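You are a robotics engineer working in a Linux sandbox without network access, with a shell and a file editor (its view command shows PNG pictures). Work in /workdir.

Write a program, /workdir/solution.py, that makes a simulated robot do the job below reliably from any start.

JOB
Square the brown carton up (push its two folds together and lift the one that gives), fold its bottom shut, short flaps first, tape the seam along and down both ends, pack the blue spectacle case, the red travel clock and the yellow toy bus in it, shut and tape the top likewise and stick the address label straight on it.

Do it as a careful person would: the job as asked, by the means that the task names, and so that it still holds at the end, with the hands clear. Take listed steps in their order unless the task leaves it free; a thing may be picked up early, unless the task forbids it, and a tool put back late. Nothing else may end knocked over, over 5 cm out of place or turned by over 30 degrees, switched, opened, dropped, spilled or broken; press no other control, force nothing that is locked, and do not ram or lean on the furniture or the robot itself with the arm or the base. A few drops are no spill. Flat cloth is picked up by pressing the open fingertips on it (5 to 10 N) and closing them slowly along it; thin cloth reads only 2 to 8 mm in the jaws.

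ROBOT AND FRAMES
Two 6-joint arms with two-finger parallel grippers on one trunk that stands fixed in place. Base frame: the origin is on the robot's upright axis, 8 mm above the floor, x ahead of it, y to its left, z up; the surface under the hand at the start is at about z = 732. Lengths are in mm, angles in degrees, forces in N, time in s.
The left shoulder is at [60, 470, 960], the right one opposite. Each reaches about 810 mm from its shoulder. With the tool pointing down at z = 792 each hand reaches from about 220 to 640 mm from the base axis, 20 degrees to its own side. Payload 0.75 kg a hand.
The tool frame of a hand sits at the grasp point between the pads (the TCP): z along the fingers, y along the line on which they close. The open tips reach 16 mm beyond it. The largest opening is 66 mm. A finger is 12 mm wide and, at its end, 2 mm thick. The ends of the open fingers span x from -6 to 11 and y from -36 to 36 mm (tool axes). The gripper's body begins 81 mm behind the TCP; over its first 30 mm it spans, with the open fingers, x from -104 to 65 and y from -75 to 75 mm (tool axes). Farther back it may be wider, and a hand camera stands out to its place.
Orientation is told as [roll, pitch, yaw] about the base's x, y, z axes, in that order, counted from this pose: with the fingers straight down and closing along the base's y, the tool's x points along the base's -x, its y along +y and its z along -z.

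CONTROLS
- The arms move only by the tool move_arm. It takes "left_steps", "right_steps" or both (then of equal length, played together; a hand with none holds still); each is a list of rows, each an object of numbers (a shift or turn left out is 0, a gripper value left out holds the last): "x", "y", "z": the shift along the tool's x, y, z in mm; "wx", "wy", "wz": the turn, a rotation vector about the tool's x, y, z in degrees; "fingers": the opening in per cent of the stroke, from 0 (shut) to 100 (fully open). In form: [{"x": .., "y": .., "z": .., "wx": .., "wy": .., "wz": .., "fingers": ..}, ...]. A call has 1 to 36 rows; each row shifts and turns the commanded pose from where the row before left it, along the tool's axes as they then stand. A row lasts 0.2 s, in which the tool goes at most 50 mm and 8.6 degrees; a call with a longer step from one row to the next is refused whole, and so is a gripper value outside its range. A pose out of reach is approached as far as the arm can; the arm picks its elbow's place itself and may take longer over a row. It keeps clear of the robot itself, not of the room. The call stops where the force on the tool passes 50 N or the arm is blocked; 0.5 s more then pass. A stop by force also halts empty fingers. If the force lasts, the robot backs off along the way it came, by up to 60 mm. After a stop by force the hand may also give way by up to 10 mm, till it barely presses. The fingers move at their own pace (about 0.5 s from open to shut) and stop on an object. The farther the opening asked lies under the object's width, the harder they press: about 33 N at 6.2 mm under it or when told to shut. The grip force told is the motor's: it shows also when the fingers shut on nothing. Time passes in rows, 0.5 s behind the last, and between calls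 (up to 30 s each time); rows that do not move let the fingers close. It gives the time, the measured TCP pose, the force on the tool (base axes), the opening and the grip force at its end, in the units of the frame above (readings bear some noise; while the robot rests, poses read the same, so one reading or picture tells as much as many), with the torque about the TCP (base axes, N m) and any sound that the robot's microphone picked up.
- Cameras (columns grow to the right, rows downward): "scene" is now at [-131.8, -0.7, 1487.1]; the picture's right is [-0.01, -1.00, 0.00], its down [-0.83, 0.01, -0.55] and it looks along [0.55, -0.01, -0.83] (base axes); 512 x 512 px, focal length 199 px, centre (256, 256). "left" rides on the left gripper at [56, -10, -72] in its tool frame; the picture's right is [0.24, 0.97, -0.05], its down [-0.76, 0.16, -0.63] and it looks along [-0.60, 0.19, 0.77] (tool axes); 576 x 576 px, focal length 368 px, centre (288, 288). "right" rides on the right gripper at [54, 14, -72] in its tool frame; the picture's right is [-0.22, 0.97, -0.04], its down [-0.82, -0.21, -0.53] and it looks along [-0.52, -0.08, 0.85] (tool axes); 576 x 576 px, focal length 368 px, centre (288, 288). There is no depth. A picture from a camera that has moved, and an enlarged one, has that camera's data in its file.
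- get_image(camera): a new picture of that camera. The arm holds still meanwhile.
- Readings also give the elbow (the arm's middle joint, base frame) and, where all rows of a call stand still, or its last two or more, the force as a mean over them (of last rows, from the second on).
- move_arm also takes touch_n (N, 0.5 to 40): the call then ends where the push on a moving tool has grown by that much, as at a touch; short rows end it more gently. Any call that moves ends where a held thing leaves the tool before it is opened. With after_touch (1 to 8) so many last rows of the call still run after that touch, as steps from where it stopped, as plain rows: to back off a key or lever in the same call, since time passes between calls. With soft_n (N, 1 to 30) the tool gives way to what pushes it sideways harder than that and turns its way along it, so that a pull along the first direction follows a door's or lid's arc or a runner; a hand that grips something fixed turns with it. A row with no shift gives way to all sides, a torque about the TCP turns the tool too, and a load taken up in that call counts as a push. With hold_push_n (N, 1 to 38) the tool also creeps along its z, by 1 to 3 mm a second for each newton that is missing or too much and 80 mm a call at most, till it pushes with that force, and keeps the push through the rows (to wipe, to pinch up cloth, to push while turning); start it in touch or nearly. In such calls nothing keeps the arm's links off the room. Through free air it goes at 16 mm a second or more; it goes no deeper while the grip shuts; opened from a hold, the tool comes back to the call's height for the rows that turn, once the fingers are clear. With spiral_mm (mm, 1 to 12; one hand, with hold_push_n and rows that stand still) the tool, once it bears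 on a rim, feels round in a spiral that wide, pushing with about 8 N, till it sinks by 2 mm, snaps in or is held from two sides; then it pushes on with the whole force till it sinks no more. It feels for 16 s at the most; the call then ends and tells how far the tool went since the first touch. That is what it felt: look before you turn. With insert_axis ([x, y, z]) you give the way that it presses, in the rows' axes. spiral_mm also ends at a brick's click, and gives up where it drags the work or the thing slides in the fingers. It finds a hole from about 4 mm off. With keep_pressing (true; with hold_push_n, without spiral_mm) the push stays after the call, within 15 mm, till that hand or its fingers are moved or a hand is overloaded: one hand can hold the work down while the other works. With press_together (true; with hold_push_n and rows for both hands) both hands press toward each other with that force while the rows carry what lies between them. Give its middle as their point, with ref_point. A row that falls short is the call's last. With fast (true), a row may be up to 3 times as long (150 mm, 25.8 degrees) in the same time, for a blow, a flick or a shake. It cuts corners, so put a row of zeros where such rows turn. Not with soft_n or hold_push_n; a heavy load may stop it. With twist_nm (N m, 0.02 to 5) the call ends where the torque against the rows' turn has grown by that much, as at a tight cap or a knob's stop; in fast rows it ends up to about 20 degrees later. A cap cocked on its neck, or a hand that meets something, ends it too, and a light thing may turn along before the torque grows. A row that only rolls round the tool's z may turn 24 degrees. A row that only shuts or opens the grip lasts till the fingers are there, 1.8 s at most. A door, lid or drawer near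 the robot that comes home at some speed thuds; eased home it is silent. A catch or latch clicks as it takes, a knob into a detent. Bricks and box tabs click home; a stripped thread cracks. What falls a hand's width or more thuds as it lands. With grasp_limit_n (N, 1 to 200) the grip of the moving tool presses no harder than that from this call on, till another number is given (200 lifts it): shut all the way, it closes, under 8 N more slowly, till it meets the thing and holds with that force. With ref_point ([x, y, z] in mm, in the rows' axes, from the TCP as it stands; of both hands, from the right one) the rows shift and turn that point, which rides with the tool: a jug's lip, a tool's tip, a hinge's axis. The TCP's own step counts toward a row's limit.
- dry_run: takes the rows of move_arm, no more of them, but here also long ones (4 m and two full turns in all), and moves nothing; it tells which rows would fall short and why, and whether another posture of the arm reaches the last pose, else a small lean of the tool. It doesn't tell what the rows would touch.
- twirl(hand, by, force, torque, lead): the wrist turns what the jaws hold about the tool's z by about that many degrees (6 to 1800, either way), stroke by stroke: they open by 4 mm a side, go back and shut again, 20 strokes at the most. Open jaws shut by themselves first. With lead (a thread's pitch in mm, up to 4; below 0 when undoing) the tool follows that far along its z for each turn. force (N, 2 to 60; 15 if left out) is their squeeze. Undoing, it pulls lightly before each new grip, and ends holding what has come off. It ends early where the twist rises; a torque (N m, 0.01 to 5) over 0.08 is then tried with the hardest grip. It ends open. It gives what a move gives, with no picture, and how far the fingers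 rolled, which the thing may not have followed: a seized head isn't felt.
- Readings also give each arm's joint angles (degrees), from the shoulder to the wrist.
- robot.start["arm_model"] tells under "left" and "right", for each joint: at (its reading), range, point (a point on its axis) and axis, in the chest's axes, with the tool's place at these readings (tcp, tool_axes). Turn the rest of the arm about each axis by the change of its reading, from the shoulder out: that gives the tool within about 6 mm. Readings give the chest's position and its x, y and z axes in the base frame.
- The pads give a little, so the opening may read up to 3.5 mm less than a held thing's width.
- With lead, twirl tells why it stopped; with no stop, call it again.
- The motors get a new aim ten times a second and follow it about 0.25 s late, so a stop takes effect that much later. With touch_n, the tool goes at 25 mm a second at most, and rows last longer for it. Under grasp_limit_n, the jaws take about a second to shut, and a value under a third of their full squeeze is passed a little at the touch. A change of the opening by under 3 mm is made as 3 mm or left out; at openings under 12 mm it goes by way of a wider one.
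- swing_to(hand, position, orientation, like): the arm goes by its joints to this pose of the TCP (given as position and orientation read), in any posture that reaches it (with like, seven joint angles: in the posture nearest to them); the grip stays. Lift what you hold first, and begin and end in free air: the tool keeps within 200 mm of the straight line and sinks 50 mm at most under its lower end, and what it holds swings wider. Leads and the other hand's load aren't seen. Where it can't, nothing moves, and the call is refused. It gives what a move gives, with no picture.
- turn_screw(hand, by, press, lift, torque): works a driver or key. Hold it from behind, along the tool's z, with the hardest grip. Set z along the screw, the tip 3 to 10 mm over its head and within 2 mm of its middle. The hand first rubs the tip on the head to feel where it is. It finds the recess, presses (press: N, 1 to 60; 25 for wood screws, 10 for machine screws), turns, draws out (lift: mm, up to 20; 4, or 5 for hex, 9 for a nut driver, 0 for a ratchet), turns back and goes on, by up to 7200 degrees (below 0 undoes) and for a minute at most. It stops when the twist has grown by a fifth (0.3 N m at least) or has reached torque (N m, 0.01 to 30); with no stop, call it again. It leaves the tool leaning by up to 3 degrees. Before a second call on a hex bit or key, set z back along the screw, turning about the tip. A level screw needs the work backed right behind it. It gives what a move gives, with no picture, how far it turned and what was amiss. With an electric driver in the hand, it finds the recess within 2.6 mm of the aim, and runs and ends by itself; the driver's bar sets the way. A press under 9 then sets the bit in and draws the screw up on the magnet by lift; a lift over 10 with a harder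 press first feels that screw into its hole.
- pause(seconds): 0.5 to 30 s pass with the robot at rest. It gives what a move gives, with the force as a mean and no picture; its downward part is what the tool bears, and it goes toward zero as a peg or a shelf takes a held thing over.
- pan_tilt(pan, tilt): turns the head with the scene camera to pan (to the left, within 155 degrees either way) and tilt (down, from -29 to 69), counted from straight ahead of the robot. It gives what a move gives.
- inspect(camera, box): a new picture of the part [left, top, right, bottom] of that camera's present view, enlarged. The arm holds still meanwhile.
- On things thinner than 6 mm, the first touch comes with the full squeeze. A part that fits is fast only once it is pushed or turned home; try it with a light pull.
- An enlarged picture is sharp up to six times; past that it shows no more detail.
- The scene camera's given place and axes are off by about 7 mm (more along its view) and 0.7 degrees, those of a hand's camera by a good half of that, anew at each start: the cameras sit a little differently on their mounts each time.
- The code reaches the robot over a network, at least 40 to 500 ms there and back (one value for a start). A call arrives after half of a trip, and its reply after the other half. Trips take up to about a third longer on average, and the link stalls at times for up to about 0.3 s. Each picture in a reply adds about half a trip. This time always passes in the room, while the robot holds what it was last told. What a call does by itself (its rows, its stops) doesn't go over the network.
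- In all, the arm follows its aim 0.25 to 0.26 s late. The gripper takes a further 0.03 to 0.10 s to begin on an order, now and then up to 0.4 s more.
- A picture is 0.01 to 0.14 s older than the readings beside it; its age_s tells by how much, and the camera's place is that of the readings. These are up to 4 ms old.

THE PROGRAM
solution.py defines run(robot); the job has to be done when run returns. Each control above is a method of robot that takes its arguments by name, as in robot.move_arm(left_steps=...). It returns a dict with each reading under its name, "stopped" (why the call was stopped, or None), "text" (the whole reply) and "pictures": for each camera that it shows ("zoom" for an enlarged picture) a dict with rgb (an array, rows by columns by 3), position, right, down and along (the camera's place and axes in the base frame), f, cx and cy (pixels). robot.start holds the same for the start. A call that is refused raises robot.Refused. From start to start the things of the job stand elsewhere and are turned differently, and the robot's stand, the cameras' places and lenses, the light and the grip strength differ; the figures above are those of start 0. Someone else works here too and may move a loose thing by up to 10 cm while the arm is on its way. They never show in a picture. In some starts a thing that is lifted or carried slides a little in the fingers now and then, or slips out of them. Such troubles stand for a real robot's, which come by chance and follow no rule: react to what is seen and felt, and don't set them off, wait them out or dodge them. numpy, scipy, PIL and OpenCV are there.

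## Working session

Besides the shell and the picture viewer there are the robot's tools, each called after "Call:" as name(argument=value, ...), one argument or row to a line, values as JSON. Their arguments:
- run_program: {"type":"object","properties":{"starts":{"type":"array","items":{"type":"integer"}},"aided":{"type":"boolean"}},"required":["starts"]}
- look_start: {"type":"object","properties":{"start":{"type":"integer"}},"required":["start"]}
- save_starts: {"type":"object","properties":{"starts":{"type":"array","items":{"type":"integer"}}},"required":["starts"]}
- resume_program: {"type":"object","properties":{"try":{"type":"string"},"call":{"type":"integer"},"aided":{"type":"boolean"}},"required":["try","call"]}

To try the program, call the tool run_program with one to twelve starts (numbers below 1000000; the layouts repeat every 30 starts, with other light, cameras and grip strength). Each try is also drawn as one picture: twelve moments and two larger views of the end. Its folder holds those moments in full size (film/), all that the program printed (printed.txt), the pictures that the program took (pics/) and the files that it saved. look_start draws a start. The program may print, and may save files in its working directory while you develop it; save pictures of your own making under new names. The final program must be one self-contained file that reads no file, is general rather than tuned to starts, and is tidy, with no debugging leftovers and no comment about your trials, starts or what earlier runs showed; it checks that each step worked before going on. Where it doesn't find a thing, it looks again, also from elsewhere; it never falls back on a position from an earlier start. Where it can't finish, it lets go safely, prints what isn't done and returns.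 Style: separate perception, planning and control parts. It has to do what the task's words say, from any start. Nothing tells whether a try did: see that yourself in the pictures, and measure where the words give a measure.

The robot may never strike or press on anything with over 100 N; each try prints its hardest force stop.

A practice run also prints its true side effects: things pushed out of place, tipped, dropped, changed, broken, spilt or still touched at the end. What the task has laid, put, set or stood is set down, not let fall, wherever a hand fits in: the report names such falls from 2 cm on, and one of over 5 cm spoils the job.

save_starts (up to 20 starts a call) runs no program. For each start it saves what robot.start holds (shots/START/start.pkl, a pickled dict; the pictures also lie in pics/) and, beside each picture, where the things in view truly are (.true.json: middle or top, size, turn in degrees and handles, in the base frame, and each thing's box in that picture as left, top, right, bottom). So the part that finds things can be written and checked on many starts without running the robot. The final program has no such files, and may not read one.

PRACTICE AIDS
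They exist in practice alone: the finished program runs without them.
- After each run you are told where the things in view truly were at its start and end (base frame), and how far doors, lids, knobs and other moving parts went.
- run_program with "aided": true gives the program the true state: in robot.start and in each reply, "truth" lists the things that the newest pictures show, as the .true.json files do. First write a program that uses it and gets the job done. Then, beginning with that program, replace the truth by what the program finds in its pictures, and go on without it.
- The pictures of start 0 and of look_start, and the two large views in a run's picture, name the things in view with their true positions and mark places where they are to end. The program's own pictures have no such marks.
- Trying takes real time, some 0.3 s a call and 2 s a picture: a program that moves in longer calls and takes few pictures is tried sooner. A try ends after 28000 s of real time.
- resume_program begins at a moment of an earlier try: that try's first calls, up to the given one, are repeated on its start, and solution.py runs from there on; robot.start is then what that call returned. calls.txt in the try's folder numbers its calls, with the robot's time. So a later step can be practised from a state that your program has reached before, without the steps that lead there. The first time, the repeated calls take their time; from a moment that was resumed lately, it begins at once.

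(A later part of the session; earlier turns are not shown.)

```bash
cd /workdir && grep -n "squeeze\|turn_over" runs/058_start*/log.txt | cut -c1-170 | head -20; sed -n 228,246p runs/071_start12/log.txt | cut -c1-200; sed -n 228,240p runs/071_start12/calls.txt | cut -c1-150; grep -c . runs/076_start3/log.txt; grep squeeze runs/076_start3/log.txt | tail -22 | cut -c1-140
```

```text
50:#162 squeeze L [289,-33,855] sf[-1,0,0] F[0,-1,1] w66 R [498,-185,856] sf[1,-1,-1] F[-2,0,1] w0
51:#163 squeeze L [302,-44,854] sf[1,0,2] F[-1,3,1] w66 R [484,-175,856] sf[0,-1,-1] F[4,1,-2] w0
52:#164 squeeze L [303,-47,873] sf[-1,3,-3] F[-8,7,-2] w66 R [485,-176,871] sf[-1,0,0] F[11,-6,-2] w0
53:#166 squeeze L [302,-8,843] sf[0,3,-1] F[-6,5,1] w66 R [457,-166,843] sf[1,0,0] F[5,-7,0] w0
54:#167 squeeze L [302,-6,828] sf[0,1,0] F[-6,5,1] w66 R [456,-166,827] sf[2,0,1] F[4,-7,0] w0
55:#168 squeeze L [303,-6,822] sf[0,1,0] F[-5,6,1] w66 R [456,-166,823] sf[2,0,0] F[4,-7,1] w0
56:#169 squeeze L [303,-6,818] sf[-1,1,0] F[-6,8,1] w66 R [456,-166,818] sf[2,0,0] F[5,-6,0] w0
57:#170 squeeze L [303,-6,813] sf[0,1,0] F[-6,8,2] w66 R [457,-165,815] sf[1,-1,-2] F[4,-6,3] w0
58:#171 squeeze L [302,-7,808] sf[0,3,0] F[-8,9,1] w66 R [459,-165,811] sf[-1,-1,-4] F[6,-7,3] w0
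59:#172 squeeze L [302,-8,803] sf[0,3,-1] F[-9,10,2] w66 R [460,-165,808] sf[-2,-1,-5] F[6,-8,5] w0
60:#173 squeeze L [303,-8,808] sf[0,4,-2] F[0,-1,-1] w66 R [460,-166,808] sf[-2,0,-2] F[2,-1,-2] w0
61:#174 squeeze L [291,7,871] sf[-1,1,2] F[0,1,-2] w66 R [469,-177,873] sf[1,-1,0] F[2,1,-1] w0
64:== turn_over done #177 t=465
== tape_bottom done #223 t=524
#225 t=530 view look_at_carton<_look2  [345.0, -167.0, 863.0] -37.0 90
  carton q=0.45 len=1285 [338, -166, 862] yaw -37.5 corner 85.2 [90, 90, 90, 90]
site [395, -90, -44]
#229 t=547 view look_at_carton<_look2 bbf=90 bw=93 fbf=90 lbf=90 lw=87 rbf=93 rw=87 [345.0, -167.0, 863.0] -37.0 90
  carton q=0.45 len=981 [337, -166, 862] yaw -37.7 corner 85.2 [90, 90, 90, 90]
#230 squeeze L [284,-34,848] sf[-1,0,1] F[0,-1,0] w66 R [490,-189,852] sf[-1,-3,-3] F[0,0,1] w0
#231 squeeze L [297,-44,848] sf[0,-1,2] F[-2,2,0] w66 R [477,-181,852] sf[-2,0,-2] F[2,0,-1] w0
#232 squeeze L [299,-47,867] sf[-2,2,-3] F[-7,7,-2] w66 R [476,-183,866] sf[-1,2,-1] F[10,-5,-1] w0
#235 squeeze L [326,-8,836] sf[-11,-4,-9] F[-7,12,10] w66 R [477,-174,828] sf[-1,6,-1] F[4,-8,2] w0
#236 squeeze L [327,-9,834] sf[-12,-3,-12] F[-8,12,13] w66 R [478,-175,824] sf[-2,7,-2] F[4,-10,2] w0
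#237 squeeze L [327,-10,834] sf[-13,-2,-17] F[-9,13,15] w66 R [479,-175,820] sf[-4,7,-3] F[5,-9,2] w0
#238 squeeze L [320,-12,831] sf[-5,0,-11] F[0,-1,1] w66 R [479,-171,822] sf[-3,3,-2] F[1,0,-2] w0
#239 squeeze L [300,0,867] sf[1,0,0] F[0,-1,-1] w66 R [491,-184,870] sf[-2,3,-3] F[2,1,-2] w0
#243 t=591 view look_at_carton<_look2  [440.0, -53.0, 794.0] -47.0 90
  carton q=0.35 len=3371 [336, -159, 795] yaw -46.5 corner 92.5 [0, 1, 2, 1]
== turn_over done #243 t=591
#246 t=604 view look_at_carton<_look2 bbf=90 bw=93 fbf=90 lbf=90 lw=87 rw=87 [440.0, -53.0, 794.0] -47.0 90
  carton q=0.34 len=2947 [336, -159, 795] yaw -46.5 corner 92.5 [0, 1, 2, 1]
228 546.8 s move_arm
229 546.9 s inspect
230 548.9 s move_arm
231 550.5 s move_arm
232 553.1 s move_arm
233 561.0 s move_arm
234 568.8 s move_arm
235 569.9 s move_arm
236 570.9 s move_arm
237 571.8 s move_arm
238 573.6 s move_arm
239 575.7 s move_arm
240 583.7 s move_arm
65
#200 squeeze L [326,-25,983] sf[0,1,-8] F[-5,6,-1] w30 R [469,-199,973] sf[-1,2,2] F[6,-6,-3] w0
#201 squeeze L [304,-38,978] sf[0,2,-3] F[-7,5,2] w30 R [473,-187,973] sf[-1,2,2] F[3,-6,-1] w0
#202 squeeze L [285,-53,980] sf[1,2,-5] F[-7,6,0] w30 R [474,-174,973] sf[-1,3,3] F[5,-6,-2] w0
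#203 squeeze L [268,-67,979] sf[1,2,-4] F[-7,5,0] w30 R [473,-157,973] sf[-1,2,2] F[4,-5,0] w0
#204 squeeze L [267,-66,980] sf[2,1,-5] F[-7,0,-1] w33 R [472,-156,974] sf[0,0,2] F[4,-4,-1] w0
#206 squeeze L [267,-65,979] sf[2,0,-4] F[-8,1,0] w33 R [472,-156,973] sf[0,0,2] F[4,-5,-1] w0
#208 squeeze L [268,-65,981] sf[1,-1,-5] F[-8,2,0] w35 R [472,-156,973] sf[0,0,2] F[5,-4,-1] w0
#210 squeeze L [269,-65,978] sf[1,0,-3] F[-6,3,1] w37 R [473,-157,973] sf[0,1,2] F[3,-4,0] w0
#212 squeeze L [270,-64,977] sf[0,-1,-1] F[-8,6,1] w40 R [473,-157,973] sf[0,1,2] F[5,-6,-1] w0
#214 squeeze L [271,-63,975] sf[-1,-2,0] F[-8,7,0] w42 R [473,-157,973] sf[0,1,2] F[5,-6,0] w0
#216 squeeze L [271,-64,975] sf[-1,-2,1] F[-8,7,-1] w45 R [473,-157,973] sf[0,1,2] F[5,-5,0] w0
#218 squeeze L [271,-64,974] sf[0,-2,1] F[-8,6,0] w48 R [473,-157,974] sf[0,1,2] F[4,-4,1] w0
#220 squeeze L [271,-65,974] sf[0,-1,1] F[-8,6,0] w51 R [473,-157,974] sf[0,1,2] F[4,-4,0] w0
#222 squeeze L [270,-65,975] sf[0,-1,0] F[-7,5,0] w52 R [473,-157,974] sf[0,1,2] F[5,-4,-1] w0
#224 squeeze L [269,-66,975] sf[1,0,1] F[-7,4,-1] w55 R [472,-156,974] sf[0,1,2] F[4,-4,0] w0
#226 squeeze L [267,-67,979] sf[3,2,-4] F[-7,2,-2] w58 R [472,-155,974] sf[1,0,2] F[4,-3,0] w0
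#228 squeeze L [266,-68,980] sf[3,3,-5] F[-7,1,-1] w58 R [471,-155,974] sf[1,-1,2] F[4,-4,-1] w0
#230 squeeze L [267,-66,981] sf[2,1,-6] F[-7,-1,0] w60 R [471,-155,974] sf[1,-1,1] F[3,-4,-2] w0
#232 squeeze L [267,-66,980] sf[3,1,-5] F[-10,1,0] w63 R [471,-155,974] sf[1,-1,1] F[6,-4,-1] w0
#234 squeeze L [266,-66,981] sf[3,1,-6] F[-8,0,0] w66 R [471,-155,974] sf[1,-1,1] F[4,-4,-1] w0
#236 squeeze L [287,-39,980] sf[4,1,-5] F[-7,2,0] w66 R [475,-163,977] sf[1,0,-2] F[10,-3,-2] w0
#238 squeeze L [314,-15,981] sf[1,2,-6] F[-7,7,-2] w66 R [477,-170,976] sf[-1,2,-1] F[10,-6,-2] w0
```

```bash
cd /workdir
python3 - <<'E'
import sys; sys.path.insert(0,'dev')
from sub import *
sub('j_',"roll, 70) for roll in (180, 0) if over","roll, 90) for roll in (180, 0) if over")
sub('j_',"(175, 240), (-24, -15))","(215, 250), (-24, -15))")
sub('j_','''    Half way round that hand lies level, and upside down it leans from above again. Its fingers slide apart on
    the wall all the while, which keeps both of them bearing."""''','''    Either way up, that hand leans from above. Its fingers slide apart on the wall, which brings both to bear."""''')
between('q_',"        self.travel_both({side: first.raised(40)","        self.squeeze(between, SQUEEZE)",'''        self.travel_both({side: first.raised(40).goal(side, off=18, spread=False) for side in SIDES})
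        self.check_unmoved(self.find_carton(carton, shear=0).base, carton.base)
        for force, off, step in ((0, 18, 14), (0, 0, 6), (SQUEEZE, 0, 5)):
            self.squeeze([first], force, step, off=off, spread=False)
        self.squeeze([first, first.raised(15)], SQUEEZE, step=5)
''')
sub('q_',"self.look_over(site, bend=0 if site.shut else 15)","self.look_over(site, bend=0 if site.shut else 15, tumbled=carton.under != site.under)")
sub('f_','''    def changed(self, values):''','''    def tumbled(self):
        """The ways in which a carton with an open end may have come to rest after a fall."""
        if self.flaps.max() > 30 and (self.under or not self.shut):
            return []
        foot, under = upright(*self.middle[:2], self.base.p[2], self.base.yaw), 90.0 if self.shut else self.under
        upright_one, upside_down = Carton.standing(foot, under), Carton.standing(foot, 0.0, under)
        lying = [upright_one._replace(base=foot @ upright(0, 0, 0, turn) @ upright(-LENGTH / 2, 0, 0, 0), lying=True)
                 for turn in (0, 180)]
        return [upright_one, *lying, upside_down] if under else [upright_one, lying[0]]

    def changed(self, values):''')
E
grep -n "carton q" runs/071_start3/log.txt | tail -8; ls runs/071_start3/p2*.png | head; cat dev/surv.py
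```

```text
136:  carton q=0.30 len=2587 [344, -162, 856] yaw -48.2 corner 87.6 [43, 90, 46, 91]
173:  carton q=0.35 len=1315 [341, -156, 856] yaw -48.0 corner 87.1 [90, 90, 90, 90]
181:  carton q=0.35 len=1311 [342, -156, 856] yaw -48.0 corner 87.5 [90, 90, 90, 90]
184:  carton q=0.34 len=1076 [341, -156, 856] yaw -48.2 corner 87.5 [90, 90, 90, 90]
199:  carton q=0.18 len=3554 NONE
202:  carton q=0.18 len=3626 NONE
205:  carton q=0.16 len=3467 NONE
208:  carton q=0.24 len=1507 [645, -347, 789] yaw -9.2 corner 86.6 [3, -29, -1, -19]
runs/071_start3/p211_look_at_carton.png
runs/071_start3/p212_look_at_carton.png
runs/071_start3/p213_look_at_carton.png
runs/071_start3/p214_look_at_carton.png
runs/071_start3/p218_look_at_carton.png
runs/071_start3/p219_look_at_carton.png
runs/071_start3/p223_look_at_carton.png
runs/071_start3/p224_look_at_carton.png
"""surv.py run:first ... [-q]: replay a survey from saved pictures"""
import lib
from lib import *
lib.log=lambda *a:None
NAMES={'CASE':'blue spectacle case','BUS':'yellow toy bus','CLOCK':'red travel clock','LABEL':'address label','GUN':'red tape gun'}
def one(a):
    run,n=a.split(':'); fs=[f for f in sorted(glob.glob(f'/workdir/runs/{run}/p*genexpr.png')+glob.glob(f'/workdir/runs/{run}/p*survey.png')) if int(os.path.basename(f)[1:4])>=int(n)][:3]
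    P=[load_pic(f) for f in fs]; [setattr(p,"hidden",grown(p.hidden|p.cover([b.corners() for b in ARM_BASES]),1)) for p in P if int(run[:3])<71]; it=iter(P); c=Calibration(); c.table=P[0].d['table']; sc=Scene(c,lambda *a:next(it)); r=sc.survey()
    T={}; [T.update(p.d['truth']) for p in P]
    out=f'{a} {r} '+' '.join(f"{k.name.split()[-1]} {t.score:.2f}" for k,t in sc.things.items() if t)
    if sc.things.get(TABLE) and sc.things.get(LEAFLET): rel=sc.things[TABLE].pose.inverse()@sc.things[LEAFLET].pose; out+=f' leaf@{f0([*rel.p[:2],rel.yaw])}'
    out+=' err '+str([round(norm((sc.things[getattr(lib,k)].middle-T[v]['centre'])[:2])) for k,v in NAMES.items() if v in T and sc.things.get(getattr(lib,k))])
    if sc.carton:
        out+=' q%.2f'%Edges(P[2],sc.carton.middle).quality(sc.carton.lines(P[2]))[0]
        if 'brown carton' in T: out+=' cerr %.0f'%norm((sc.carton.panels()[0].corners().mean(0)-T['brown carton']['centre'])[:2])
    p=P[0]; im=p.rgb.copy(); im[p.hidden]=im[p.hidden]*0.6+(0,0,60)
    for k,t in sc.things.items():
        if t: draw(im,p,t.lines(p))
    if sc.carton: draw(im,p,sc.carton.lines(p),(255,0,255))
    return out,im
if __name__=='__main__':
    import multiprocessing as mp
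    A=[a for a in sys.argv[1:] if a!='-q']; ims=[]
    for o,im in mp.Pool(2).imap(one,A): print(o,flush=True); ims.append(im)
    if '-q' not in sys.argv: montage([cv2.resize(i,(700,700))[100:560] for i in ims],2)
```

```bash
cd /workdir && python3 - <<'E'
import sys; sys.path.insert(0,'dev')
from sub import *
between('f_',"    def tumbled(self):","    def changed(self, values):",'''    def tumbled(self):
        """The ways in which the empty carton may come to rest."""
        foot, under = upright(*self.middle[:2], self.base.p[2], self.base.yaw), 90.0 if self.shut else self.under
        standing = Carton(foot, False, self.corner, np.zeros(4), under)
        lying = [standing._replace(base=foot @ upright(0, 0, 0, turn) @ upright(-LENGTH / 2, 0, 0, 0), lying=True)
                 for turn in (0, 180)]
        return [standing, *lying, Carton.standing(foot, 0.0, under)] if under else [standing, lying[0]]

''')
between('g_',"    def look_at_carton(","    def _shows_tape",'''    def look_at_carton(self, guess, shear=10, bend=0, tumbled=False):
        """Find the carton near a guess, else farther from it. Just where it is expected, less evidence will do."""
        for reach, turn in ((119, 32), (252, 64)):
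            picture = self.view(guess.middle, 160 + reach)
            edges = Edges(picture, guess.middle)
            edges.ignore(self._paper(picture, guess.middle))
            fits = [match_carton(edges, each, reach, turn, shear, 0 if each.shut and tumbled else bend)
                    for each in (guess.tumbled() if tumbled else [guess])]
            carton = max(fits, key=lambda fit: edges.total(fit.lines(picture).counted_once(picture), 1))
            quality, length = edges.quality(carton.lines(picture))
            expected = np.all(np.less(carton.base.gap(guess.base), (12, 6)))
            possible = Blocks(self.fixtures()).gaps(carton.outline()).min() > -20
            if possible and quality > (0.1 if expected else 0.2) and length > 450:
                self.carton = carton
                return carton
        return None

''')
between('q_',"    @persistent\n    def stand_up(self):","        near, grasp, lifted, above, down",'''    @persistent
    def stand_up(self):
        """Lift the lying carton by a flap and stand it on its other end."""
        def slacks(site, boxes):
            yield plan_squeeze(site._replace(corner=90.0), boxes, 0 if site.under else 180).slack
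            yield from (filling_slacks if site.under else closing_slacks)(scene, site._replace(corner=90.0), boxes)
            yield plan_lift_by_flap(carton, site.base, boxes).slack

        scene, carton = self.scene, self.look_over(self.scene.carton, shear=20, tumbled=True)
        if not carton.lying:
            return
        site = self.clear_site([carton._replace(base=base, lying=False) for base in sites(scene.table)], slacks)
''')
sub('q_',"self.look_over(site, shear=20, bend=15)",'''if self.look_over(site, shear=20, bend=15, tumbled=True).lying:
            raise Mishap('the carton has fallen over')''')
between('q_',"    def turn_over(self):","\n\nclass Taping" if False else None,'''    def turn_over(self):
        if not self.look_over(self.scene.carton, tumbled=True).under:
            self.bring_to_site([Carton.standing(base, 90.0) for base in sites(self.scene.table)], filling_slacks)
        if not self.scene.carton.under:
            raise Mishap('the carton has not come round')
        if self.scene.carton.lying:
            self.stand_up()


''')
E
sed -n '/^def plan_lift_by_flap/,/^def /p;/^def sites/,/^def /p;/^def choose_place/,/^def /p;/^def plan_touch/,/^def /p' src/i_*.py
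cd dev; cat > t1.py <<'E'
from cp import *
import time
lib.log=lambda *a:None
for run,n in (('071_start3',211),('071_start12',243),('071_start12',225)):
    j=load_job(run,n-1); p=load_pic(f'/workdir/runs/{run}/p{n}_look_at_carton.png'); j.scene.view=lambda *a:p
    g=j.scene.carton; e=Edges(p,g.middle); e.ignore(j.scene._paper(p,g.middle))
    for each in g.tumbled():
        t=time.time(); c=match_carton(e,each,119,32,10,0 if each.shut else 15); print(run,c.lying,c.under,round(c.base.yaw),f0(c.middle),round(c.corner),f0(c.flaps),round(e.total(c.lines(p).counted_once(p),1)),np.round(e.quality(c.lines(p)),2),round(time.time()-t,1))
E
OMP_NUM_THREADS=1 python3 t1.py
```

```text
def choose_place(scene, options, slacks):
    """The first good place for the carton, and the items that have to be put aside for it.

    slacks(place, boxes) yields what has to hold. The first option is where the carton is, for which less will do."""
    def best(places, but):
        slack = least(functools.partial(slacks, boxes=scene.boxes(but)))
        return best_of(places, lambda place: slack(place) / (0.35 if place is options[0] else 0.8))

    free = best(options, ITEMS)
    if not free:
        raise Trouble('there is no room to work on the table')
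    as_it_is = best(options, ())
    if as_it_is.slack >= min(free.slack, 0.8):
        return as_it_is.option, []
    return free.option, [kind for kind in ITEMS if best([free.option], set(ITEMS) - {kind}).slack < min(free.slack, 1)]


def from_above(pose):
def plan_touch(scene, side, near):
    """A pose with the shut fingers on a free spot of the table."""
    places = scene.places(near, 200, 25)
    places = places[scene.edge_distance(places) > 50]
    room = Room(side, scene.boxes() + [scene.carton.box], 0)
    return room.choose(([tip_pose(place, tool_axes(-45 * SIDES[side], 5))]
                        for place in sorted(places, key=lambda place: norm(place[:2] - near))), 35)


def plan_peek(scene, side, spot):
def sites(table):
    """Places for the standing carton within reach of both hands, the best first."""
    near = around(either_way(75, 15), either_way(80, 20), either_way(15, 5))
    far = around(either_way(80, 20), (0, -110, 110, -140, 150, 190, 230), (0, -15, -30, -45))
    return [upright(395 + x, y - 90, table, yaw - 44) for x, y, yaw in near + far]


def plan_lift_by_flap(carton, site, boxes):
def plan_lift_by_flap(carton, site, boxes):
    """Poses in which the right hand nears the lying carton's upper flap, pinches it, lifts it and stands it up."""
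    def way(turn, tilt, roll):
        def pinch(shape, tilt=0):
            hinge = shape.hinge(BACK)
            return tip_pose(hinge.at((0, -2 - tilt / 4, 26)), hinge.R @ rot_x(tilt) @ tool_axes(0, 0, roll) @ rot_y(turn))

        grasp, down = pinch(carton, tilt), pinch(carton._replace(base=site, lying=False))
        return [grasp.shifted(carton.tube.R @ (0, 0, 60)), grasp, pinch(carton, 10).shifted(130 * UP),
                down.shifted(36 * UP), down]

    return Room('right', boxes, 50).choose(way(*values) for values in around(either_way(45, 15), (25, 35), (0, 180)))


def plan_bending_place(scene, carton, right, boxes):
071_start3 False 90.0 -43 [357, -114, 789] 95 [-8, 9, -10, 0] 241 [   0.1 3803.8] 3.0
071_start3 True 90.0 -42 [401, -89, 809] 92 [2, -2, 2, -1] 526 [   0.31 2880.22] 2.7
071_start3 True 90.0 138 [353, -140, 809] 87 [-22, -1, -2, -20] 322 [   0.19 2988.35] 2.8
071_start3 False 0.0 -42 [366, -106, 856] 90 [90, 90, 90, 90] 83 [   0.06 1415.4 ] 0.8
071_start12 False 90.0 -46 [386, -107, 795] 92 [0, 1, 2, 1] 833 [   0.35 3371.47] 2.9
071_start12 True 90.0 -48 [428, -92, 814] 94 [28, 16, -25, 13] 453 [   0.27 2684.71] 3.0
071_start12 True 90.0 133 [393, -129, 815] 88 [-25, 8, 20, -9] 439 [   0.25 2793.35] 2.7
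071_start12 False 0.0 -46 [387, -107, 862] 92 [90, 90, 90, 90] 398 [   0.29 1400.54] 0.9
071_start12 False 90.0 -37 [385, -113, 795] 87 [-1, -2, 1, -1] 349 [   0.16 3314.47] 3.2
071_start12 True 90.0 -38 [427, -99, 815] 90 [33, 28, 15, -11] 424 [   0.24 2557.44] 2.5
071_start12 True 90.0 143 [396, -139, 815] 87 [-24, 14, 24, -20] 396 [   0.21 2652.09] 3.2
071_start12 False 0.0 -37 [386, -113, 862] 85 [90, 90, 90, 90] 546 [   0.45 1284.54] 0.9
```

```bash
cd /workdir && python3 - <<'E'
import sys; sys.path.insert(0,'dev')
from sub import *
between('g_',"    def look_at_carton(","            quality, length = edges.quality(carton",'''    def look_at_carton(self, guess, shear=10, bend=0, shapes=()):
        """Find the carton near a guess, else farther from it. Just where it is expected, less evidence will do.

        Where it may have any of some shapes, the one that fits best is taken."""
        for reach, turn in ((119, 32), (252, 64)):
            picture = self.view(guess.middle, 160 + reach)
            edges = Edges(picture, guess.middle)
            edges.ignore(self._paper(picture, guess.middle))
            shape = max((match_carton(edges, each, reach, turn, shear, 0) for each in shapes), default=guess,
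                        key=lambda fit: edges.total(fit.lines(picture).counted_once(picture), 1))
            carton = match_carton(edges, shape, reach, turn, shear, 0 if shape.shut else bend)
''')
sub('q_',"bend=0 if site.shut else 15, tumbled=carton.under != site.under)","bend=15, shapes=site.tumbled() if carton.under != site.under else ())")
sub('q_',"self.look_over(self.scene.carton, shear=20, tumbled=True)","self.look_over(self.scene.carton, shear=20, shapes=self.scene.carton.tumbled())")
sub('q_',"bend=15, tumbled=True).lying","bend=15, shapes=site.tumbled()).lying")
sub('q_',"self.look_over(self.scene.carton, tumbled=True)","self.look_over(self.scene.carton, shapes=self.scene.carton.tumbled())")
E
cd dev; cat > t1.py <<'E'
from cp import *
lib.log=lambda *a:None
run='071_start15'; n=40
fs=[f for f in sorted(glob.glob(f'/workdir/runs/{run}/p*genexpr.png')+glob.glob(f'/workdir/runs/{run}/p*survey.png')) if int(os.path.basename(f)[1:4])>=int(n)][:3]
P=[load_pic(f) for f in fs]; it=iter(P); c=Calibration(); c.table=P[0].d['table']; sc=Scene(c,lambda *a:next(it))
_m=lib.match_carton
def m(edges,guess,*a):
    global E,G; E=edges; G=guess; print(guess.base.p,a); return _m(edges,guess,*a)
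lib.match_carton=m
_d=lib.distinct
def d(f,a,c):
    r=_d(f,a,c)
    if len(r[0])==4: print(np.round(sorted(f,reverse=True)[:8])); print(np.round(r))
    return r
lib.distinct=d
print(sc.survey(),sc.carton.base.p,sc.carton.base.yaw)
p=P[2]; im=p.rgb.copy(); im[E.unseen]=im[E.unseen]*0.6+(0,0,60); draw(im,p,sc.carton.lines(p),(255,0,255)); montage([im],1)
E
OMP_NUM_THREADS=1 python3 t1.py
```

```text
[ 281.88 -350.01  745.37] (280, 60, 0, 0)
[[442. 189. -28. -20.   0.]
 [426. 182. -28. -20.   0.]
 [415. 182. -35. -20.   0.]
 [405. 175. -21. -16.   0.]
 [388. 182. -21. -16.   0.]
 [388. 175. -28. -16.   0.]
 [351. 196. -42. -24.   0.]
 [346. 196. -35. -24.   0.]]
[[189. -28. -20.   0.]
 [175. -21. -16.   0.]
 [196. -42. -24.   0.]
 [161.  -7.  -8.   0.]
 [210. -63. -32.   0.]
 [238. -98. -40.   0.]]
carton [ 463.48 -375.01  745.37] -109.0
```

View /workdir/tmp/m.png

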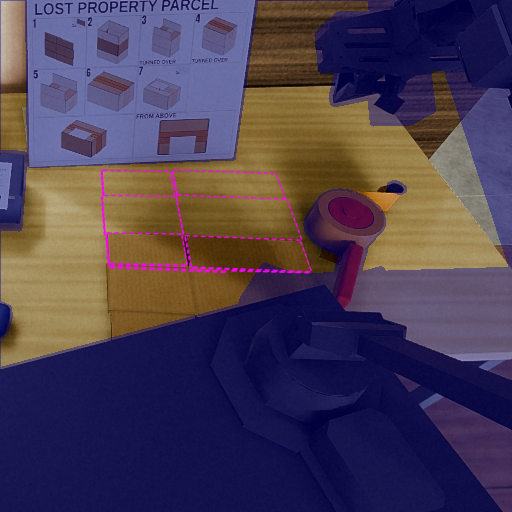

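```bash
cd /workdir/dev; ls -d ../runs/0{69,70,71}_* | tr '\n' ' '; cat > t2.py <<'E'
import lib
from lib import *
lib.log=lambda *a:None
def one(run):
    fs=sorted(glob.glob(f'/workdir/runs/{run}/p*genexpr.png')+glob.glob(f'/workdir/runs/{run}/p*survey.png'))[-3:]
    P=[load_pic(f) for f in fs]; [setattr(p,"hidden",grown(p.hidden|p.cover([b.corners() for b in ARM_BASES]),1)) for p in P if int(run[:3])<71]; it=iter(P); c=Calibration(); c.table=P[0].d['table']; sc=Scene(c,lambda *a:next(it))
    box={}
    def m(edges,guess,*a): box.update(E=edges,G=guess); return guess
    lib.match_carton=m; r=sc.survey()
    if not box: return run,r
    E,G=box['E'],box['G']; p=E.picture
    T={}; [T.update(q.d['truth']) for q in P]
    tc=vec(*T['brown carton']['centre']) if 'brown carton' in T else None
    pickle.dump((p.rgb,tuple(p.camera),p.focal,p.centre,E.unseen,tuple(G.base),tc,tuple(sc.things[TABLE].pose)),open(f'/workdir/tmp/flat_{run}.pkl','wb'))
    return run,tc
import multiprocessing as mp
for r in mp.Pool(2).imap(one,[os.path.basename(d) for d in sorted(glob.glob('../runs/069_*')+glob.glob('../runs/07[01]_*'))]): print(r)
E
OMP_NUM_THREADS=1 python3 t2.py
```

```text
../runs/069_start1 ../runs/069_start15 ../runs/069_start18 ../runs/069_start20 ../runs/069_start21 ../runs/069_start22 ../runs/069_start24 ../runs/069_start26 ../runs/069_start27 ../runs/069_start6 ../runs/069_start8 ../runs/069_start9 ../runs/070_start18 ../runs/070_start6 ../runs/070_start8 ../runs/071_start0 ../runs/071_start12 ../runs/071_start15 ../runs/071_start22 ../runs/071_start3 ../runs/071_start6 ('069_start1', array([ 354., -271.,  740.]))
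('069_start15', array([ 276., -420.,  748.]))
('069_start18', array([ 395., -230.,  745.]))
('069_start20', array([ 463., -174.,  749.]))
('069_start21', array([ 355., -214.,  750.]))
('069_start22', array([442., -37., 741.]))
('069_start24', None)
('069_start26', array([ 265., -127.,  733.]))
('069_start27', array([ 387., -181.,  738.]))
('069_start6', array([453., -69., 736.]))
('069_start8', None)
('069_start9', array([ 337., -289.,  749.]))
('070_start18', array([ 395., -230.,  745.]))
('070_start6', array([453., -69., 736.]))
('070_start8', None)
('071_start0', array([ 372., -144.,  733.]))
('071_start12', array([ 365., -114.,  743.]))
('071_start15', array([ 275., -420.,  748.]))
('071_start22', None)
('071_start3', array([ 365., -286.,  739.]))
('071_start6', array([453., -69., 736.]))
```

```bash
cd /workdir/dev; cat > t3.py <<'E'
import lib
from lib import *
def one(f):
    rgb,cam,fo,ce,unseen,gb,tc,tp=pickle.load(open(f,'rb')); p=Picture(rgb,Pose(*cam),fo,ce); p.hidden=unseen; G=Carton.flat(Pose(*gb)); out=os.path.basename(f)[5:-4]
    for mode in range(4):
        E=Edges(p,G.middle)
        seen=(~E.unseen).astype(np.float32)
        if mode==1:   # local mean subtraction
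            m=E._map(0).reshape(8,*seen.shape); s=25*E.scale
            loc=[cv2.GaussianBlur(x,(0,0),s)/np.maximum(cv2.GaussianBlur(seen,(0,0),s),0.05) for x in m]
            E._maps[0]=np.vstack([(x-np.maximum(l,0))*seen for x,l in zip(m,loc)])
        if mode==2:
            m=E._map(0).reshape(8,*seen.shape)
            E._maps[0]=np.vstack([(x-max(np.median(x[seen>0]),0))*seen for x in m])
        shifts,found=area(np.zeros(3),280,280,7),[]
        for yaw in steps(60,4):
            c=G.changed(vec(0,0,yaw,0,0,0,0,0)); l=c.lines(p,28).counted_once(p,8 if mode==3 else 3); s=E.total(l,0,shifts); mid=c.panels()[0].corners().mean(0)
            found.append(np.column_stack([s,mid[:2]+shifts[:,:2],0*s+yaw]))
        F=np.vstack(found); 
        if tc is None: tc=vec(*F[F[:,0].argmax(),1:3],0)
        d=np.linalg.norm(F[:,1:3]-tc[:2],axis=1); out+=f'   {F[d<25,0].max():.0f}/{F[d>50,0].max():.0f}'
    return out+' '+str(f0(Pose(*tp).local(tc)[:2]))
import multiprocessing as mp
for r in mp.Pool(2).imap(one,sorted(glob.glob('../tmp/flat_*.pkl'))): print(r)
E
OMP_NUM_THREADS=1 python3 t3.py
```

```text
069_start1   480/225   433/197   480/225   414/194 [-169, 32]
069_start15   351/448   282/262   282/309   333/391 [-211, -34]
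069_start18   761/442   589/274   639/320   643/366 [-152, 34]
069_start20   654/496   485/245   490/299   542/394 [-203, 34]
069_start21   697/367   573/263   559/233   586/310 [-120, 103]
069_start22   700/435   542/279   575/297   581/359 [-92, 74]
069_start24   745/458   604/292   669/406   619/415 [-172, 70]
069_start26   331/254   306/206   269/149   312/219 [-242, 70]
069_start27   878/492   671/330   747/361   756/421 [-135, 40]
069_start6   835/539   589/308   648/342   708/485 [-207, 144]
069_start8   709/479   519/253   565/373   584/425 [-207, 97]
069_start9   643/390   526/270   609/357   565/333 [-198, 29]
070_start18   773/446   600/286   651/324   652/371 [-152, 34]
070_start6   822/535   577/311   635/337   696/481 [-206, 144]
070_start8   702/473   509/245   568/371   577/422 [-207, 97]
071_start0   670/423   513/260   475/247   557/346 [-170, 71]
071_start12   730/420   523/263   548/258   619/345 [-221, 43]
071_start15   339/422   270/237   243/229   320/375 [-209, -35]
071_start22   800/436   621/288   661/305   676/380 [-83, 89]
071_start3   635/345   502/226   589/291   530/284 [-209, 40]
071_start6   823/542   573/318   622/331   699/485 [-206, 145]
```

```bash
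cd /workdir && python3 - <<'E'
import sys; sys.path.insert(0,'dev')
from sub import *
sub('d_',"        self._maps = {}\n","        self._maps, self._grainy = {}, False\n")
sub('d_','''    def _map(self, level):''','''    def ignore_grain(self):
        """Count edges only as far as they stand out from those around them that run the same way."""
        self._grainy = True
        self._maps.clear()

    def _chance(self, value):
        if not self._grainy:
            return self.CHANCE
        total, seen = (cv2.GaussianBlur(np.float32(each * ~self.unseen), (0, 0), 25 * self.scale) for each in (value, 1))
        return np.maximum(total / np.maximum(seen, 0.05), self.CHANCE)

    def _map(self, level):''')
sub('d_',"value - self.CHANCE))","value - self._chance(value)))")
sub('g_',"        edges = self._masked(right, Carton).edges\n","        edges = self._masked(right, Carton).edges\n        edges.ignore_grain()\n")
sub('f_',"lines.counted_once(edges.picture) if bend else lines, level)","lines.counted_once(edges.picture) if bend or guess.lying else lines, level)")
sub('f_',"distinct(found, 11, 3 if bend else 6)","distinct(found, reach / 10, 3 if bend else 6)")
E
cd dev; A=$(for d in ../runs/069_* ../runs/071_*; do n=$(ls $d/p*genexpr.png $d/p*survey.png 2>/dev/null | sort | tail -3 | head -1 | xargs basename | cut -c2-4); echo $(basename $d):$n; done); time OMP_NUM_THREADS=1 python3 surv.py $A 071_start15:0 069_start15:0 -q
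```

```text
069_start1:056 None leaflet 1.30 table 0.22 label 1.28 case 1.33 clock 1.16 bus 1.04 gun 1.26 leaf@[77, -30, -4] err [10, 9, 11, 8, 6] q0.32 cerr 5
069_start15:096 None leaflet 1.33 table 0.24 label 1.31 case 1.33 clock 1.22 bus 1.09 gun 1.02 leaf@[104, -25, 1] err [4, 5, 2, 3, 1] q0.32 cerr 3
069_start18:053 None leaflet 1.34 table 0.27 label 1.31 case 1.29 clock 1.12 bus 1.18 gun 1.10 leaf@[60, -38, -7] err [13, 13, 13, 12, 7] q0.39 cerr 10
069_start20:053 None leaflet 1.33 table 0.49 label 1.28 case 1.11 clock 1.18 bus 1.17 gun 1.19 leaf@[91, 64, 1] err [3, 5, 3, 4] q0.31 cerr 3
069_start21:053 None leaflet 1.36 table 0.21 label 1.33 case 1.24 clock 1.16 bus 1.19 gun 1.07 leaf@[77, -122, 1] err [4, 3, 5, 3, 4] q0.37 cerr 3
069_start22:027 None leaflet 1.35 table 0.14 label 1.19 clock 1.09 bus 1.13 gun 1.23 leaf@[124, -65, -2] err [15, 13, 13, 20] q0.42 cerr 14
069_start24:054 None leaflet 1.32 table 0.39 label 1.23 case 1.31 clock 1.03 bus 1.13 gun 1.26 leaf@[107, -87, 9] err [4, 3, 2, 5, 12] q0.37
069_start26:061 None leaflet 1.31 table 0.20 label 1.34 case 1.15 clock 1.25 bus 1.23 gun 1.26 leaf@[94, 3, 6] err [4, 5, 5, 4, 4] q0.28 cerr 2
069_start27:060 None leaflet 1.36 table 0.26 label 1.29 case 0.91 clock 1.20 bus 1.22 gun 1.11 leaf@[90, -61, -2] err [9, 5, 4, 4, 8] q0.44 cerr 3
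069_start6:060 None leaflet 1.40 table 0.48 label 1.35 case 1.34 clock 1.18 bus 1.24 gun 1.19 leaf@[99, 41, -10] err [9, 6, 9, 7] q0.47 cerr 6
069_start8:059 None leaflet 1.29 table 0.38 label 1.06 case 0.93 clock 1.17 bus 1.03 gun 1.19 leaf@[42, -36, 13] err [34, 5, 4, 3, 0] q0.39
069_start9:057 None leaflet 1.33 table 0.28 label 1.31 case 1.33 clock 1.24 bus 1.23 gun 1.13 leaf@[111, -105, -4] err [5, 4, 4, 4, 7] q0.38 cerr 1
071_start0:060 None leaflet 1.35 table 0.24 label 1.32 case 1.34 clock 1.19 bus 1.20 gun 1.23 leaf@[127, -60, -2] err [2, 1, 1, 2, 6] q0.35 cerr 3
071_start12:066 None leaflet 1.38 table 0.34 label 1.33 case 1.30 clock 1.32 bus 1.20 gun 1.25 leaf@[98, -67, -7] err [6, 7, 5, 6, 1] q0.37 cerr 5
071_start15:084 None leaflet 1.34 table 0.23 label 1.32 case 1.33 clock 1.22 bus 1.09 gun 1.07 leaf@[106, -24, 1] err [4, 5, 3, 4, 1] q0.31 cerr 4
071_start22:064 None leaflet 1.30 table 0.16 label 1.23 clock 1.08 bus 1.08 gun 1.24 leaf@[127, -63, -1] err [1, 7, 4, 6] q0.40
071_start3:057 None leaflet 1.33 table 0.28 label 1.33 case 0.90 clock 1.16 bus 1.05 gun 1.20 leaf@[79, -38, -2] err [10, 6, 6, 6, 11] q0.33 cerr 5
071_start6:061 None leaflet 1.40 table 0.47 label 1.35 case 1.34 clock 1.17 bus 1.22 gun 1.19 leaf@[98, 42, -10] err [8, 5, 7, 7] q0.46 cerr 5
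071_start15:0 None leaflet 1.11 table 0.18 label 1.19 case 1.33 clock 1.21 bus 1.14 gun 1.07 leaf@[104, -39, -2] err [13, 17, 23, 21, 27] q0.29 cerr 18
069_start15:0 None leaflet 1.09 table 0.18 label 1.19 case 1.34 clock 1.22 bus 1.13 gun 1.02 leaf@[106, -39, -2] err [13, 17, 22, 21, 27] q0.28 cerr 18
real	1m8.739s
user	2m10.169s
sys	0m4.686s
```

```bash
cd /workdir/dev; cat > t1.py <<'E'
import lib
from lib import *
lib.log=lambda *a:None
ims=[]
for run in ('069_start8','069_start27','071_start3','069_start26','069_start20','071_start0'):
    f=sorted(glob.glob(f'/workdir/runs/{run}/p*genexpr.png'))[-2]; p=load_pic(f); T=p.d['truth'].get('blue spectacle case')
    if not T: continue
    c=vec(*T['centre'][:2],p.d['table']); F=Finder(p,c); t=F.find(CASE,area(c,60,60,5)); print(run,T['centre'],T.get('size'),T.get('yaw'),T.get('tilt'),p.d['table'],t and (f0(t.middle),t.pose.yaw,t.stretch,t.score,F.tint(t)))
    im=p.rgb.copy()
    if t: draw(im,p,t.lines(p))
    ims+=[crop(p,c,130,300),crop(p,c,130,300,im)]
montage(ims,4)
E
OMP_NUM_THREADS=1 python3 t1.py
```

```text
069_start8 [570.0, 256.0, 751.0] [145.0, 52.0, 35.0] 130.0 0 733.4934170995348 ([535, 247, 750], -50.0, array([0.81, 0.81, 0.92]), np.float64(0.948627883941947), array([0.97]))
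069_start27 [361.0, 254.0, 756.0] [139.0, 50.0, 39.0] -29.0 0 738.1674819888758 ([352, 256, 756], -27.5, array([1.  , 1.  , 0.98]), np.float64(0.9077209150157729), array([0.67]))
071_start3 [415.0, 109.0, 754.0] [146.0, 53.0, 33.0] -143.0 0 735.2667799052389 ([403, 112, 753], 37.5, array([1.03, 1.03, 1.  ]), np.float64(0.9012402969800162), array([0.73]))
069_start26 [282.0, 84.0, 749.0] [154.0, 55.0, 36.0] -99.0 0 731.6956008348219 ([282, 81, 750], 80.0, array([1.02, 1.02, 1.02]), np.float64(1.1509473335132958), array([0.76]))
069_start20 [530.0, 52.0, 764.0] [145.0, 52.0, 35.0] -76.0 0 747.145436827002 ([528, 54, 765], -75.5, array([0.95, 0.95, 0.99]), np.float64(1.3310990977864012), array([0.98]))
071_start0 [333.0, 194.0, 751.0] [160.0, 58.0, 39.0] -2.0 0 731.3538505303292 ([334, 196, 749], -2.0, array([1.07, 1.07, 1.01]), np.float64(1.335529708612201), array([1.]))
```

View /workdir/tmp/m.png

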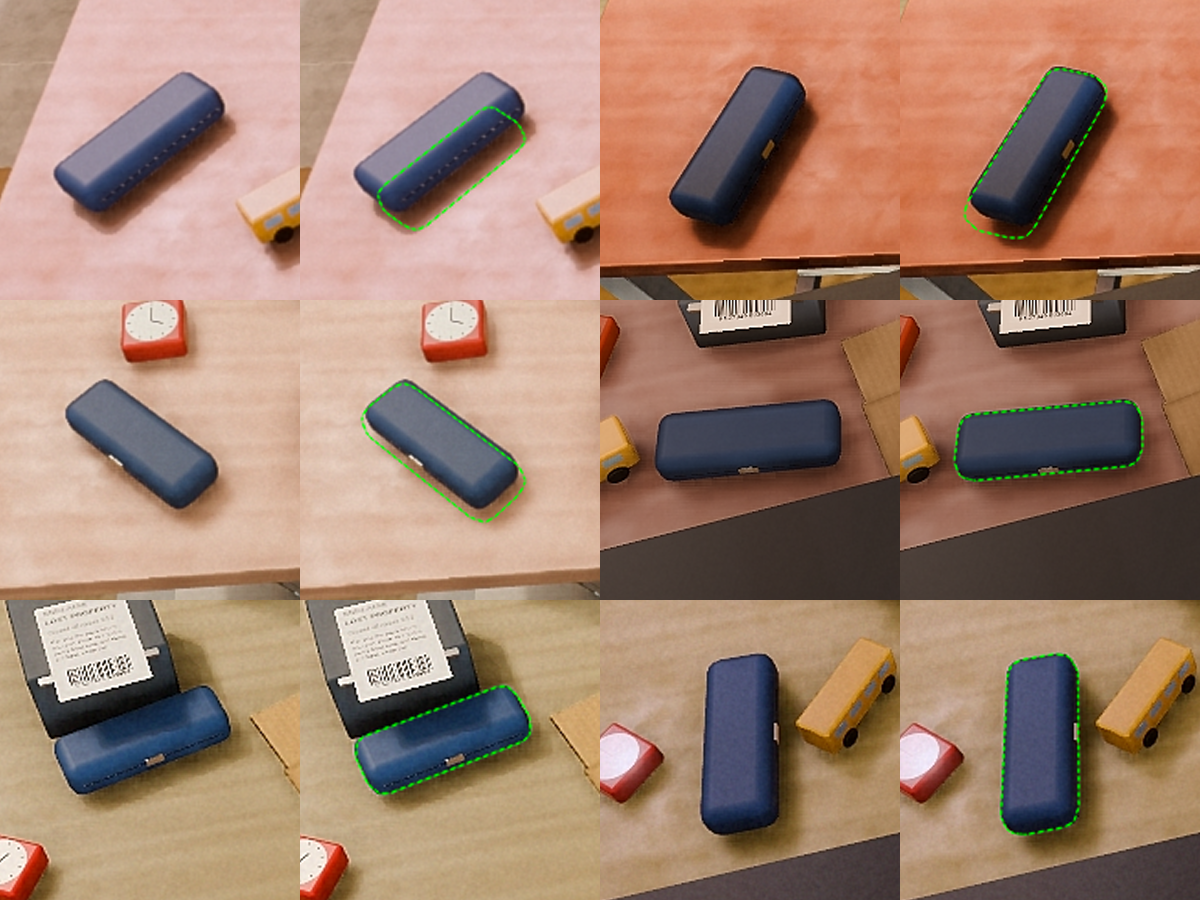

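```bash
cd /workdir && python3 - <<'E'
import sys; sys.path.insert(0,'dev')
from sub import *
sub('d_','''        brightest = cv2.dilate(bright, np.ones((int(44 * picture.scale(near)) | 1,) * 2, np.uint8))
''','''        nearby = np.ones((int(44 * picture.scale(near)) | 1,) * 2, np.uint8)
        brightest = cv2.dilate(bright, nearby)
''')
sub('d_','''        self.dark =''','''        self.glossy_blue = cv2.dilate(self.blue, nearby) * np.clip((np.median(warm[table]) - warm) / 0.25, 0, 1)
        self.dark =''')
sub('e_',"{'blue': grid","{'glossy_blue': grid")
E
cd dev; OMP_NUM_THREADS=1 python3 t1.py; sed -n '/^class Calibration/,$p' ../src/c_*.py; cat ../src/p_*.py
```

```text
069_start8 [570.0, 256.0, 751.0] [145.0, 52.0, 35.0] 130.0 0 733.4934170995348 ([567, 256, 751], -50.0, array([0.96, 0.96, 0.99]), np.float64(1.275428869875093), array([1.]))
069_start27 [361.0, 254.0, 756.0] [139.0, 50.0, 39.0] -29.0 0 738.1674819888758 ([359, 255, 756], -28.25, array([0.93, 0.93, 1.02]), np.float64(1.287119859002612), array([1.]))
071_start3 [415.0, 109.0, 754.0] [146.0, 53.0, 33.0] -143.0 0 735.2667799052389 ([412, 113, 753], 38.75, array([0.96, 0.96, 0.98]), np.float64(1.2450663251735121), array([0.9]))
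069_start26 [282.0, 84.0, 749.0] [154.0, 55.0, 36.0] -99.0 0 731.6956008348219 ([282, 81, 750], 80.0, array([1.02, 1.02, 1.03]), np.float64(1.2717672729118004), array([0.93]))
069_start20 [530.0, 52.0, 764.0] [145.0, 52.0, 35.0] -76.0 0 747.145436827002 ([528, 54, 765], -76.25, array([0.95, 0.95, 1.01]), np.float64(1.3457152117366438), array([1.]))
071_start0 [333.0, 194.0, 751.0] [160.0, 58.0, 39.0] -2.0 0 731.3538505303292 ([334, 196, 750], -2.0, array([1.07, 1.07, 1.02]), np.float64(1.3380499423091399), array([1.]))
class Calibration:
    """The errors of the scene camera's mounting and of the joints' zeros, and the table's height.

    They are fitted to the fingertips as seen in pictures and to touches on the table."""

    SPREAD = np.concatenate([[7, 7, 7, 0.7, 0.7, 0.7], [1, 0.7, 0.7, 2, 2, 2] * 2])

    def __init__(self):
        self.errors = np.zeros(18)
        self.table = 738.0      # a rough guess till the first touch
        self.sightings, self.touches = [], []

    @property
    def camera(self):
        return self.errors[:6]

    def joints(self, side, errors=None):
        errors = self.errors if errors is None else errors
        return errors[6:12] if side == 'left' else errors[12:18]

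    def see_fingers(self, picture, side, q, width):
        tool = Kinematics(side).forward(q + self.joints(side))
        found = find_fingers(picture.corrected(self.camera), tool, width)
        if found is not None:
            self.sightings.append((Picture(None, picture.camera, picture.focal, picture.centre), side, q, *found))
        return found is not None

    def _tip_heights(self, errors):
        heights = []
        for side, q in self.touches:
            tool = Kinematics(side).forward(q + self.joints(side, errors))
            heights.append(tool.at(np.vstack([finger_hull(0, s, 20) for s in (1, -1)]))[:, 2].min())
        return np.array(heights)

    def _misfit(self, errors):
        parts = [errors / self.SPREAD * 0.5]
        for picture, side, q, points, pixels, normals in self.sightings:
            tool = Kinematics(side).forward(q + self.joints(side, errors))
            off = ((picture.corrected(errors).project(tool.at(points)) - pixels) * normals).sum(1)
            parts.append(off / picture.scale(tool.p) * np.sqrt(8 / len(off)))
        if self.touches:
            heights = self._tip_heights(errors)
            parts.append(heights - heights.mean())
        return np.concatenate(parts)

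    def solve(self):
        self.errors = least_squares(self._misfit, self.errors, loss='soft_l1', f_scale=0.7, x_scale=self.SPREAD).x
        if self.touches:
            self.table = float(np.median(self._tip_heights(self.errors)))


# ======================================================================================
# The job
# ======================================================================================

class Squaring(Worker):
    """Opening the flat carton into a square tube."""

    undercut = 2.5      # how far under the right fold's crease the fingertips' edges take it

    def find_lying_carton(self):
        """Find the carton, however far it is open."""
        carton = self.find_carton(self.scene.carton, shear=90)
        return self.find_carton(carton._replace(corner=FLAT), shear=0) if FLAT < carton.corner < 7 else carton

    def slide_flat_carton(self, place):
        """With both hands, or a part of the way with the right hand where the left cannot reach."""
        carton, boxes = self.scene.carton, self.scene.boxes()
        plans, other_hand = {}, []
        for side in SIDES:
            plans[side] = plan_drag(side, dragged_at(carton, side), dragged_at(place, side), boxes + other_hand)
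            other_hand = [box for pose in plans[side].option or [] for box in hand_boxes(pose)]
        if plans['left'].slack < 0.5:
            place = carton._replace(base=carton.base.toward(place.base, 0.7))
            spots = [dragged_at(each, 'left').toward(dragged_at(each), 0.6) for each in (carton, place)]
            plans = {'right': plan_drag('right', *spots, boxes)}
        if not plans['right']:
            raise Trouble('the flat carton is out of reach')
        self.drag({side: plan.option for side, plan in plans.items()})
        self.scene.carton = place

    def make_room(self):
        """Bring the flat carton to where both hands can open it, with what is in the way put aside."""
        for _ in range(9):
            carton = self.find_lying_carton()
            place, in_the_way = plan_flat_place(self.scene)
            log('room', f0([*(dragged_at(place).p - dragged_at(carton).p)[:2], place.base.yaw - carton.base.yaw]), *[k.name.split()[1] for k in in_the_way])
            if in_the_way:
                self.put_aside(in_the_way[0])
            elif place is not carton:
                self.slide_flat_carton(place)
            else:
                return carton
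        raise Trouble('the flat carton does not come to where it can be opened')

    def press_folds(self, grips, carton, corners, force, down=0.0, step=10):
        """Lead the folds through some shapes of the carton while pushing them together.

        Till the carton is half open, the left fingertips also bear on the table."""
        goals = {side: [] for side in grips}
        for corner in corners:
            shape = carton._replace(corner=max(corner, carton.corner))
            push = force * shape.tube.R @ unit(LENGTH * EX + WIDTH * shape.across)
            pushes = {'left': push * (1, 1, 0) - 8 * UP * (corner < HALF_OPEN), 'right': -push - down * UP}
            for side, grip in grips.items():
                goals[side].append(Goal(grip.pose(shape), None, pushes[side]))
        if not self.rig.move(step=step, rest=1, **goals):
            raise Mishap('the hands were stopped at the folds')

    def take_folds(self, grips, carton):
        """Feel for the table beside both folds, and slide the carton up against the left fingertips."""
        poses = {side: grip.pose(carton, 6, -6) for side, grip in grips.items()}
        self.rig.move(step=6, rest=1, **{side: [pose, Goal(pose, None, -4 * UP)] for side, pose in poses.items()})
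        edges = {side: grip.edge(self.arms[side].pose) for side, grip in grips.items()}
        rises = {side: max(edges[side][2] - grip.edge(poses[side])[2], -3) for side, grip in grips.items()}
        if max(rises.values()) > 5:
            raise Mishap('a finger came down on the carton')
        left, right = grips['left']._replace(rise=rises['left']), grips['right']._replace(rise=rises['right'] - self.undercut)
        slid = carton._replace(base=carton.base @ upright(carton.base.local(edges['left'])[0], 0, 0, 0))
        height = right.pose(slid).p[2]
        for _ in range(3):
            self.rig.move(step=3, right=[right.pose(carton, 6), right.pose(slid, -2)])
            error = self.arms['right'].pose.p[2] - height
            log('height', round(error, 1))
            if abs(error) < 1:
                break
            right = right._replace(rise=right.rise - error)
        grips = {'left': left, 'right': right}
        self.press_folds(grips, slid, [FLAT], 8, step=4)
        return grips, slid

    def open_folds(self, grips, carton):
        """Push the folds together and lift the right one, harder and harder till it gives."""
        opened = carton._replace(corner=max(carton.corner, 42))
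        for force in (13, 17, 21):
            self.press_folds(grips, carton, [13], force, step=6)
            self.press_folds(grips, carton, [opened.corner], 9)
            span = norm(np.subtract(*(grip.edge(self.arms[side].pose) for side, grip in grips.items())))
            excess = span - norm(LENGTH * EX + WIDTH * opened.across)
            log('span', force, round(excess, 1))
            if abs(excess) < 14:
                return
            if excess < 0:
                break
        else:
            self.press_folds(grips, carton, [FLAT], 5)
        self.undercut = np.clip(self.undercut - 1.3 * np.sign(excess), 0, 5)
        ways = {side: self.arms[side].pose.shifted(-SIDES[side] * 6 * carton.base.R[:, 0]) for side in SIDES}
        self.rig.move(step=10, **{side: [pose.shifted(3 * UP), pose.shifted(60 * UP)] for side, pose in ways.items()})
        raise Mishap('the folds do not give' if excess > 0 else 'a fold has slipped off the fingertips')

    def overbend(self, grips, carton):
        """Carry the right fold on, far past square, since the creases spring back."""
        right = {'right': grips['right']}
        backed = {'left': BACKSTOP, **right}
        self.press_folds({'left': BACKSTOP._replace(lean=grips['left'].lean), **right}, carton, [HALF_OPEN], 7)
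        carton = plan_bending_place(self.scene, carton, grips['right'], self.scene.boxes()).option or carton
        self.scene.carton = carton._replace(corner=80.0)
        self.press_folds(backed, carton, (HALF_OPEN, 75, PAST_SQUARE), 7, down=2)
        self.press_folds(backed, carton, [PAST_SQUARE], 5, down=14)
        self.rig.move(left=[BACKSTOP.pose(carton, *away) for away in ((5, 20), (20, 100), (110, 140))])
        self.press_folds(right, carton, (105, 120, OVERBENT), 4, down=12)
        self.rig.move(step=10, right=[grips['right'].pose(carton._replace(corner=corner), 0, up)
                                      for corner, up in ((125, 0), (110, 0), (95, 3), (85, 10), (85, 70))])

    @persistent
    def square_up(self):
        planned = self.make_room()
        grips = plan_opening(planned, self.scene.boxes()).option
        self.travel_both({side: Goal(grip.pose(planned, 12, 35), FOLD_WIDTHS[side]) for side, grip in grips.items()})
        carton = self.find_carton(planned, shear=0)
        self.check_unmoved(carton.base, planned.base)
        grips, carton = self.take_folds(grips, carton)
        self.open_folds(grips, carton)
        self.overbend(grips, carton)
        if self.find_lying_carton().corner < 70:
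            raise Mishap('the carton does not stay square')
```

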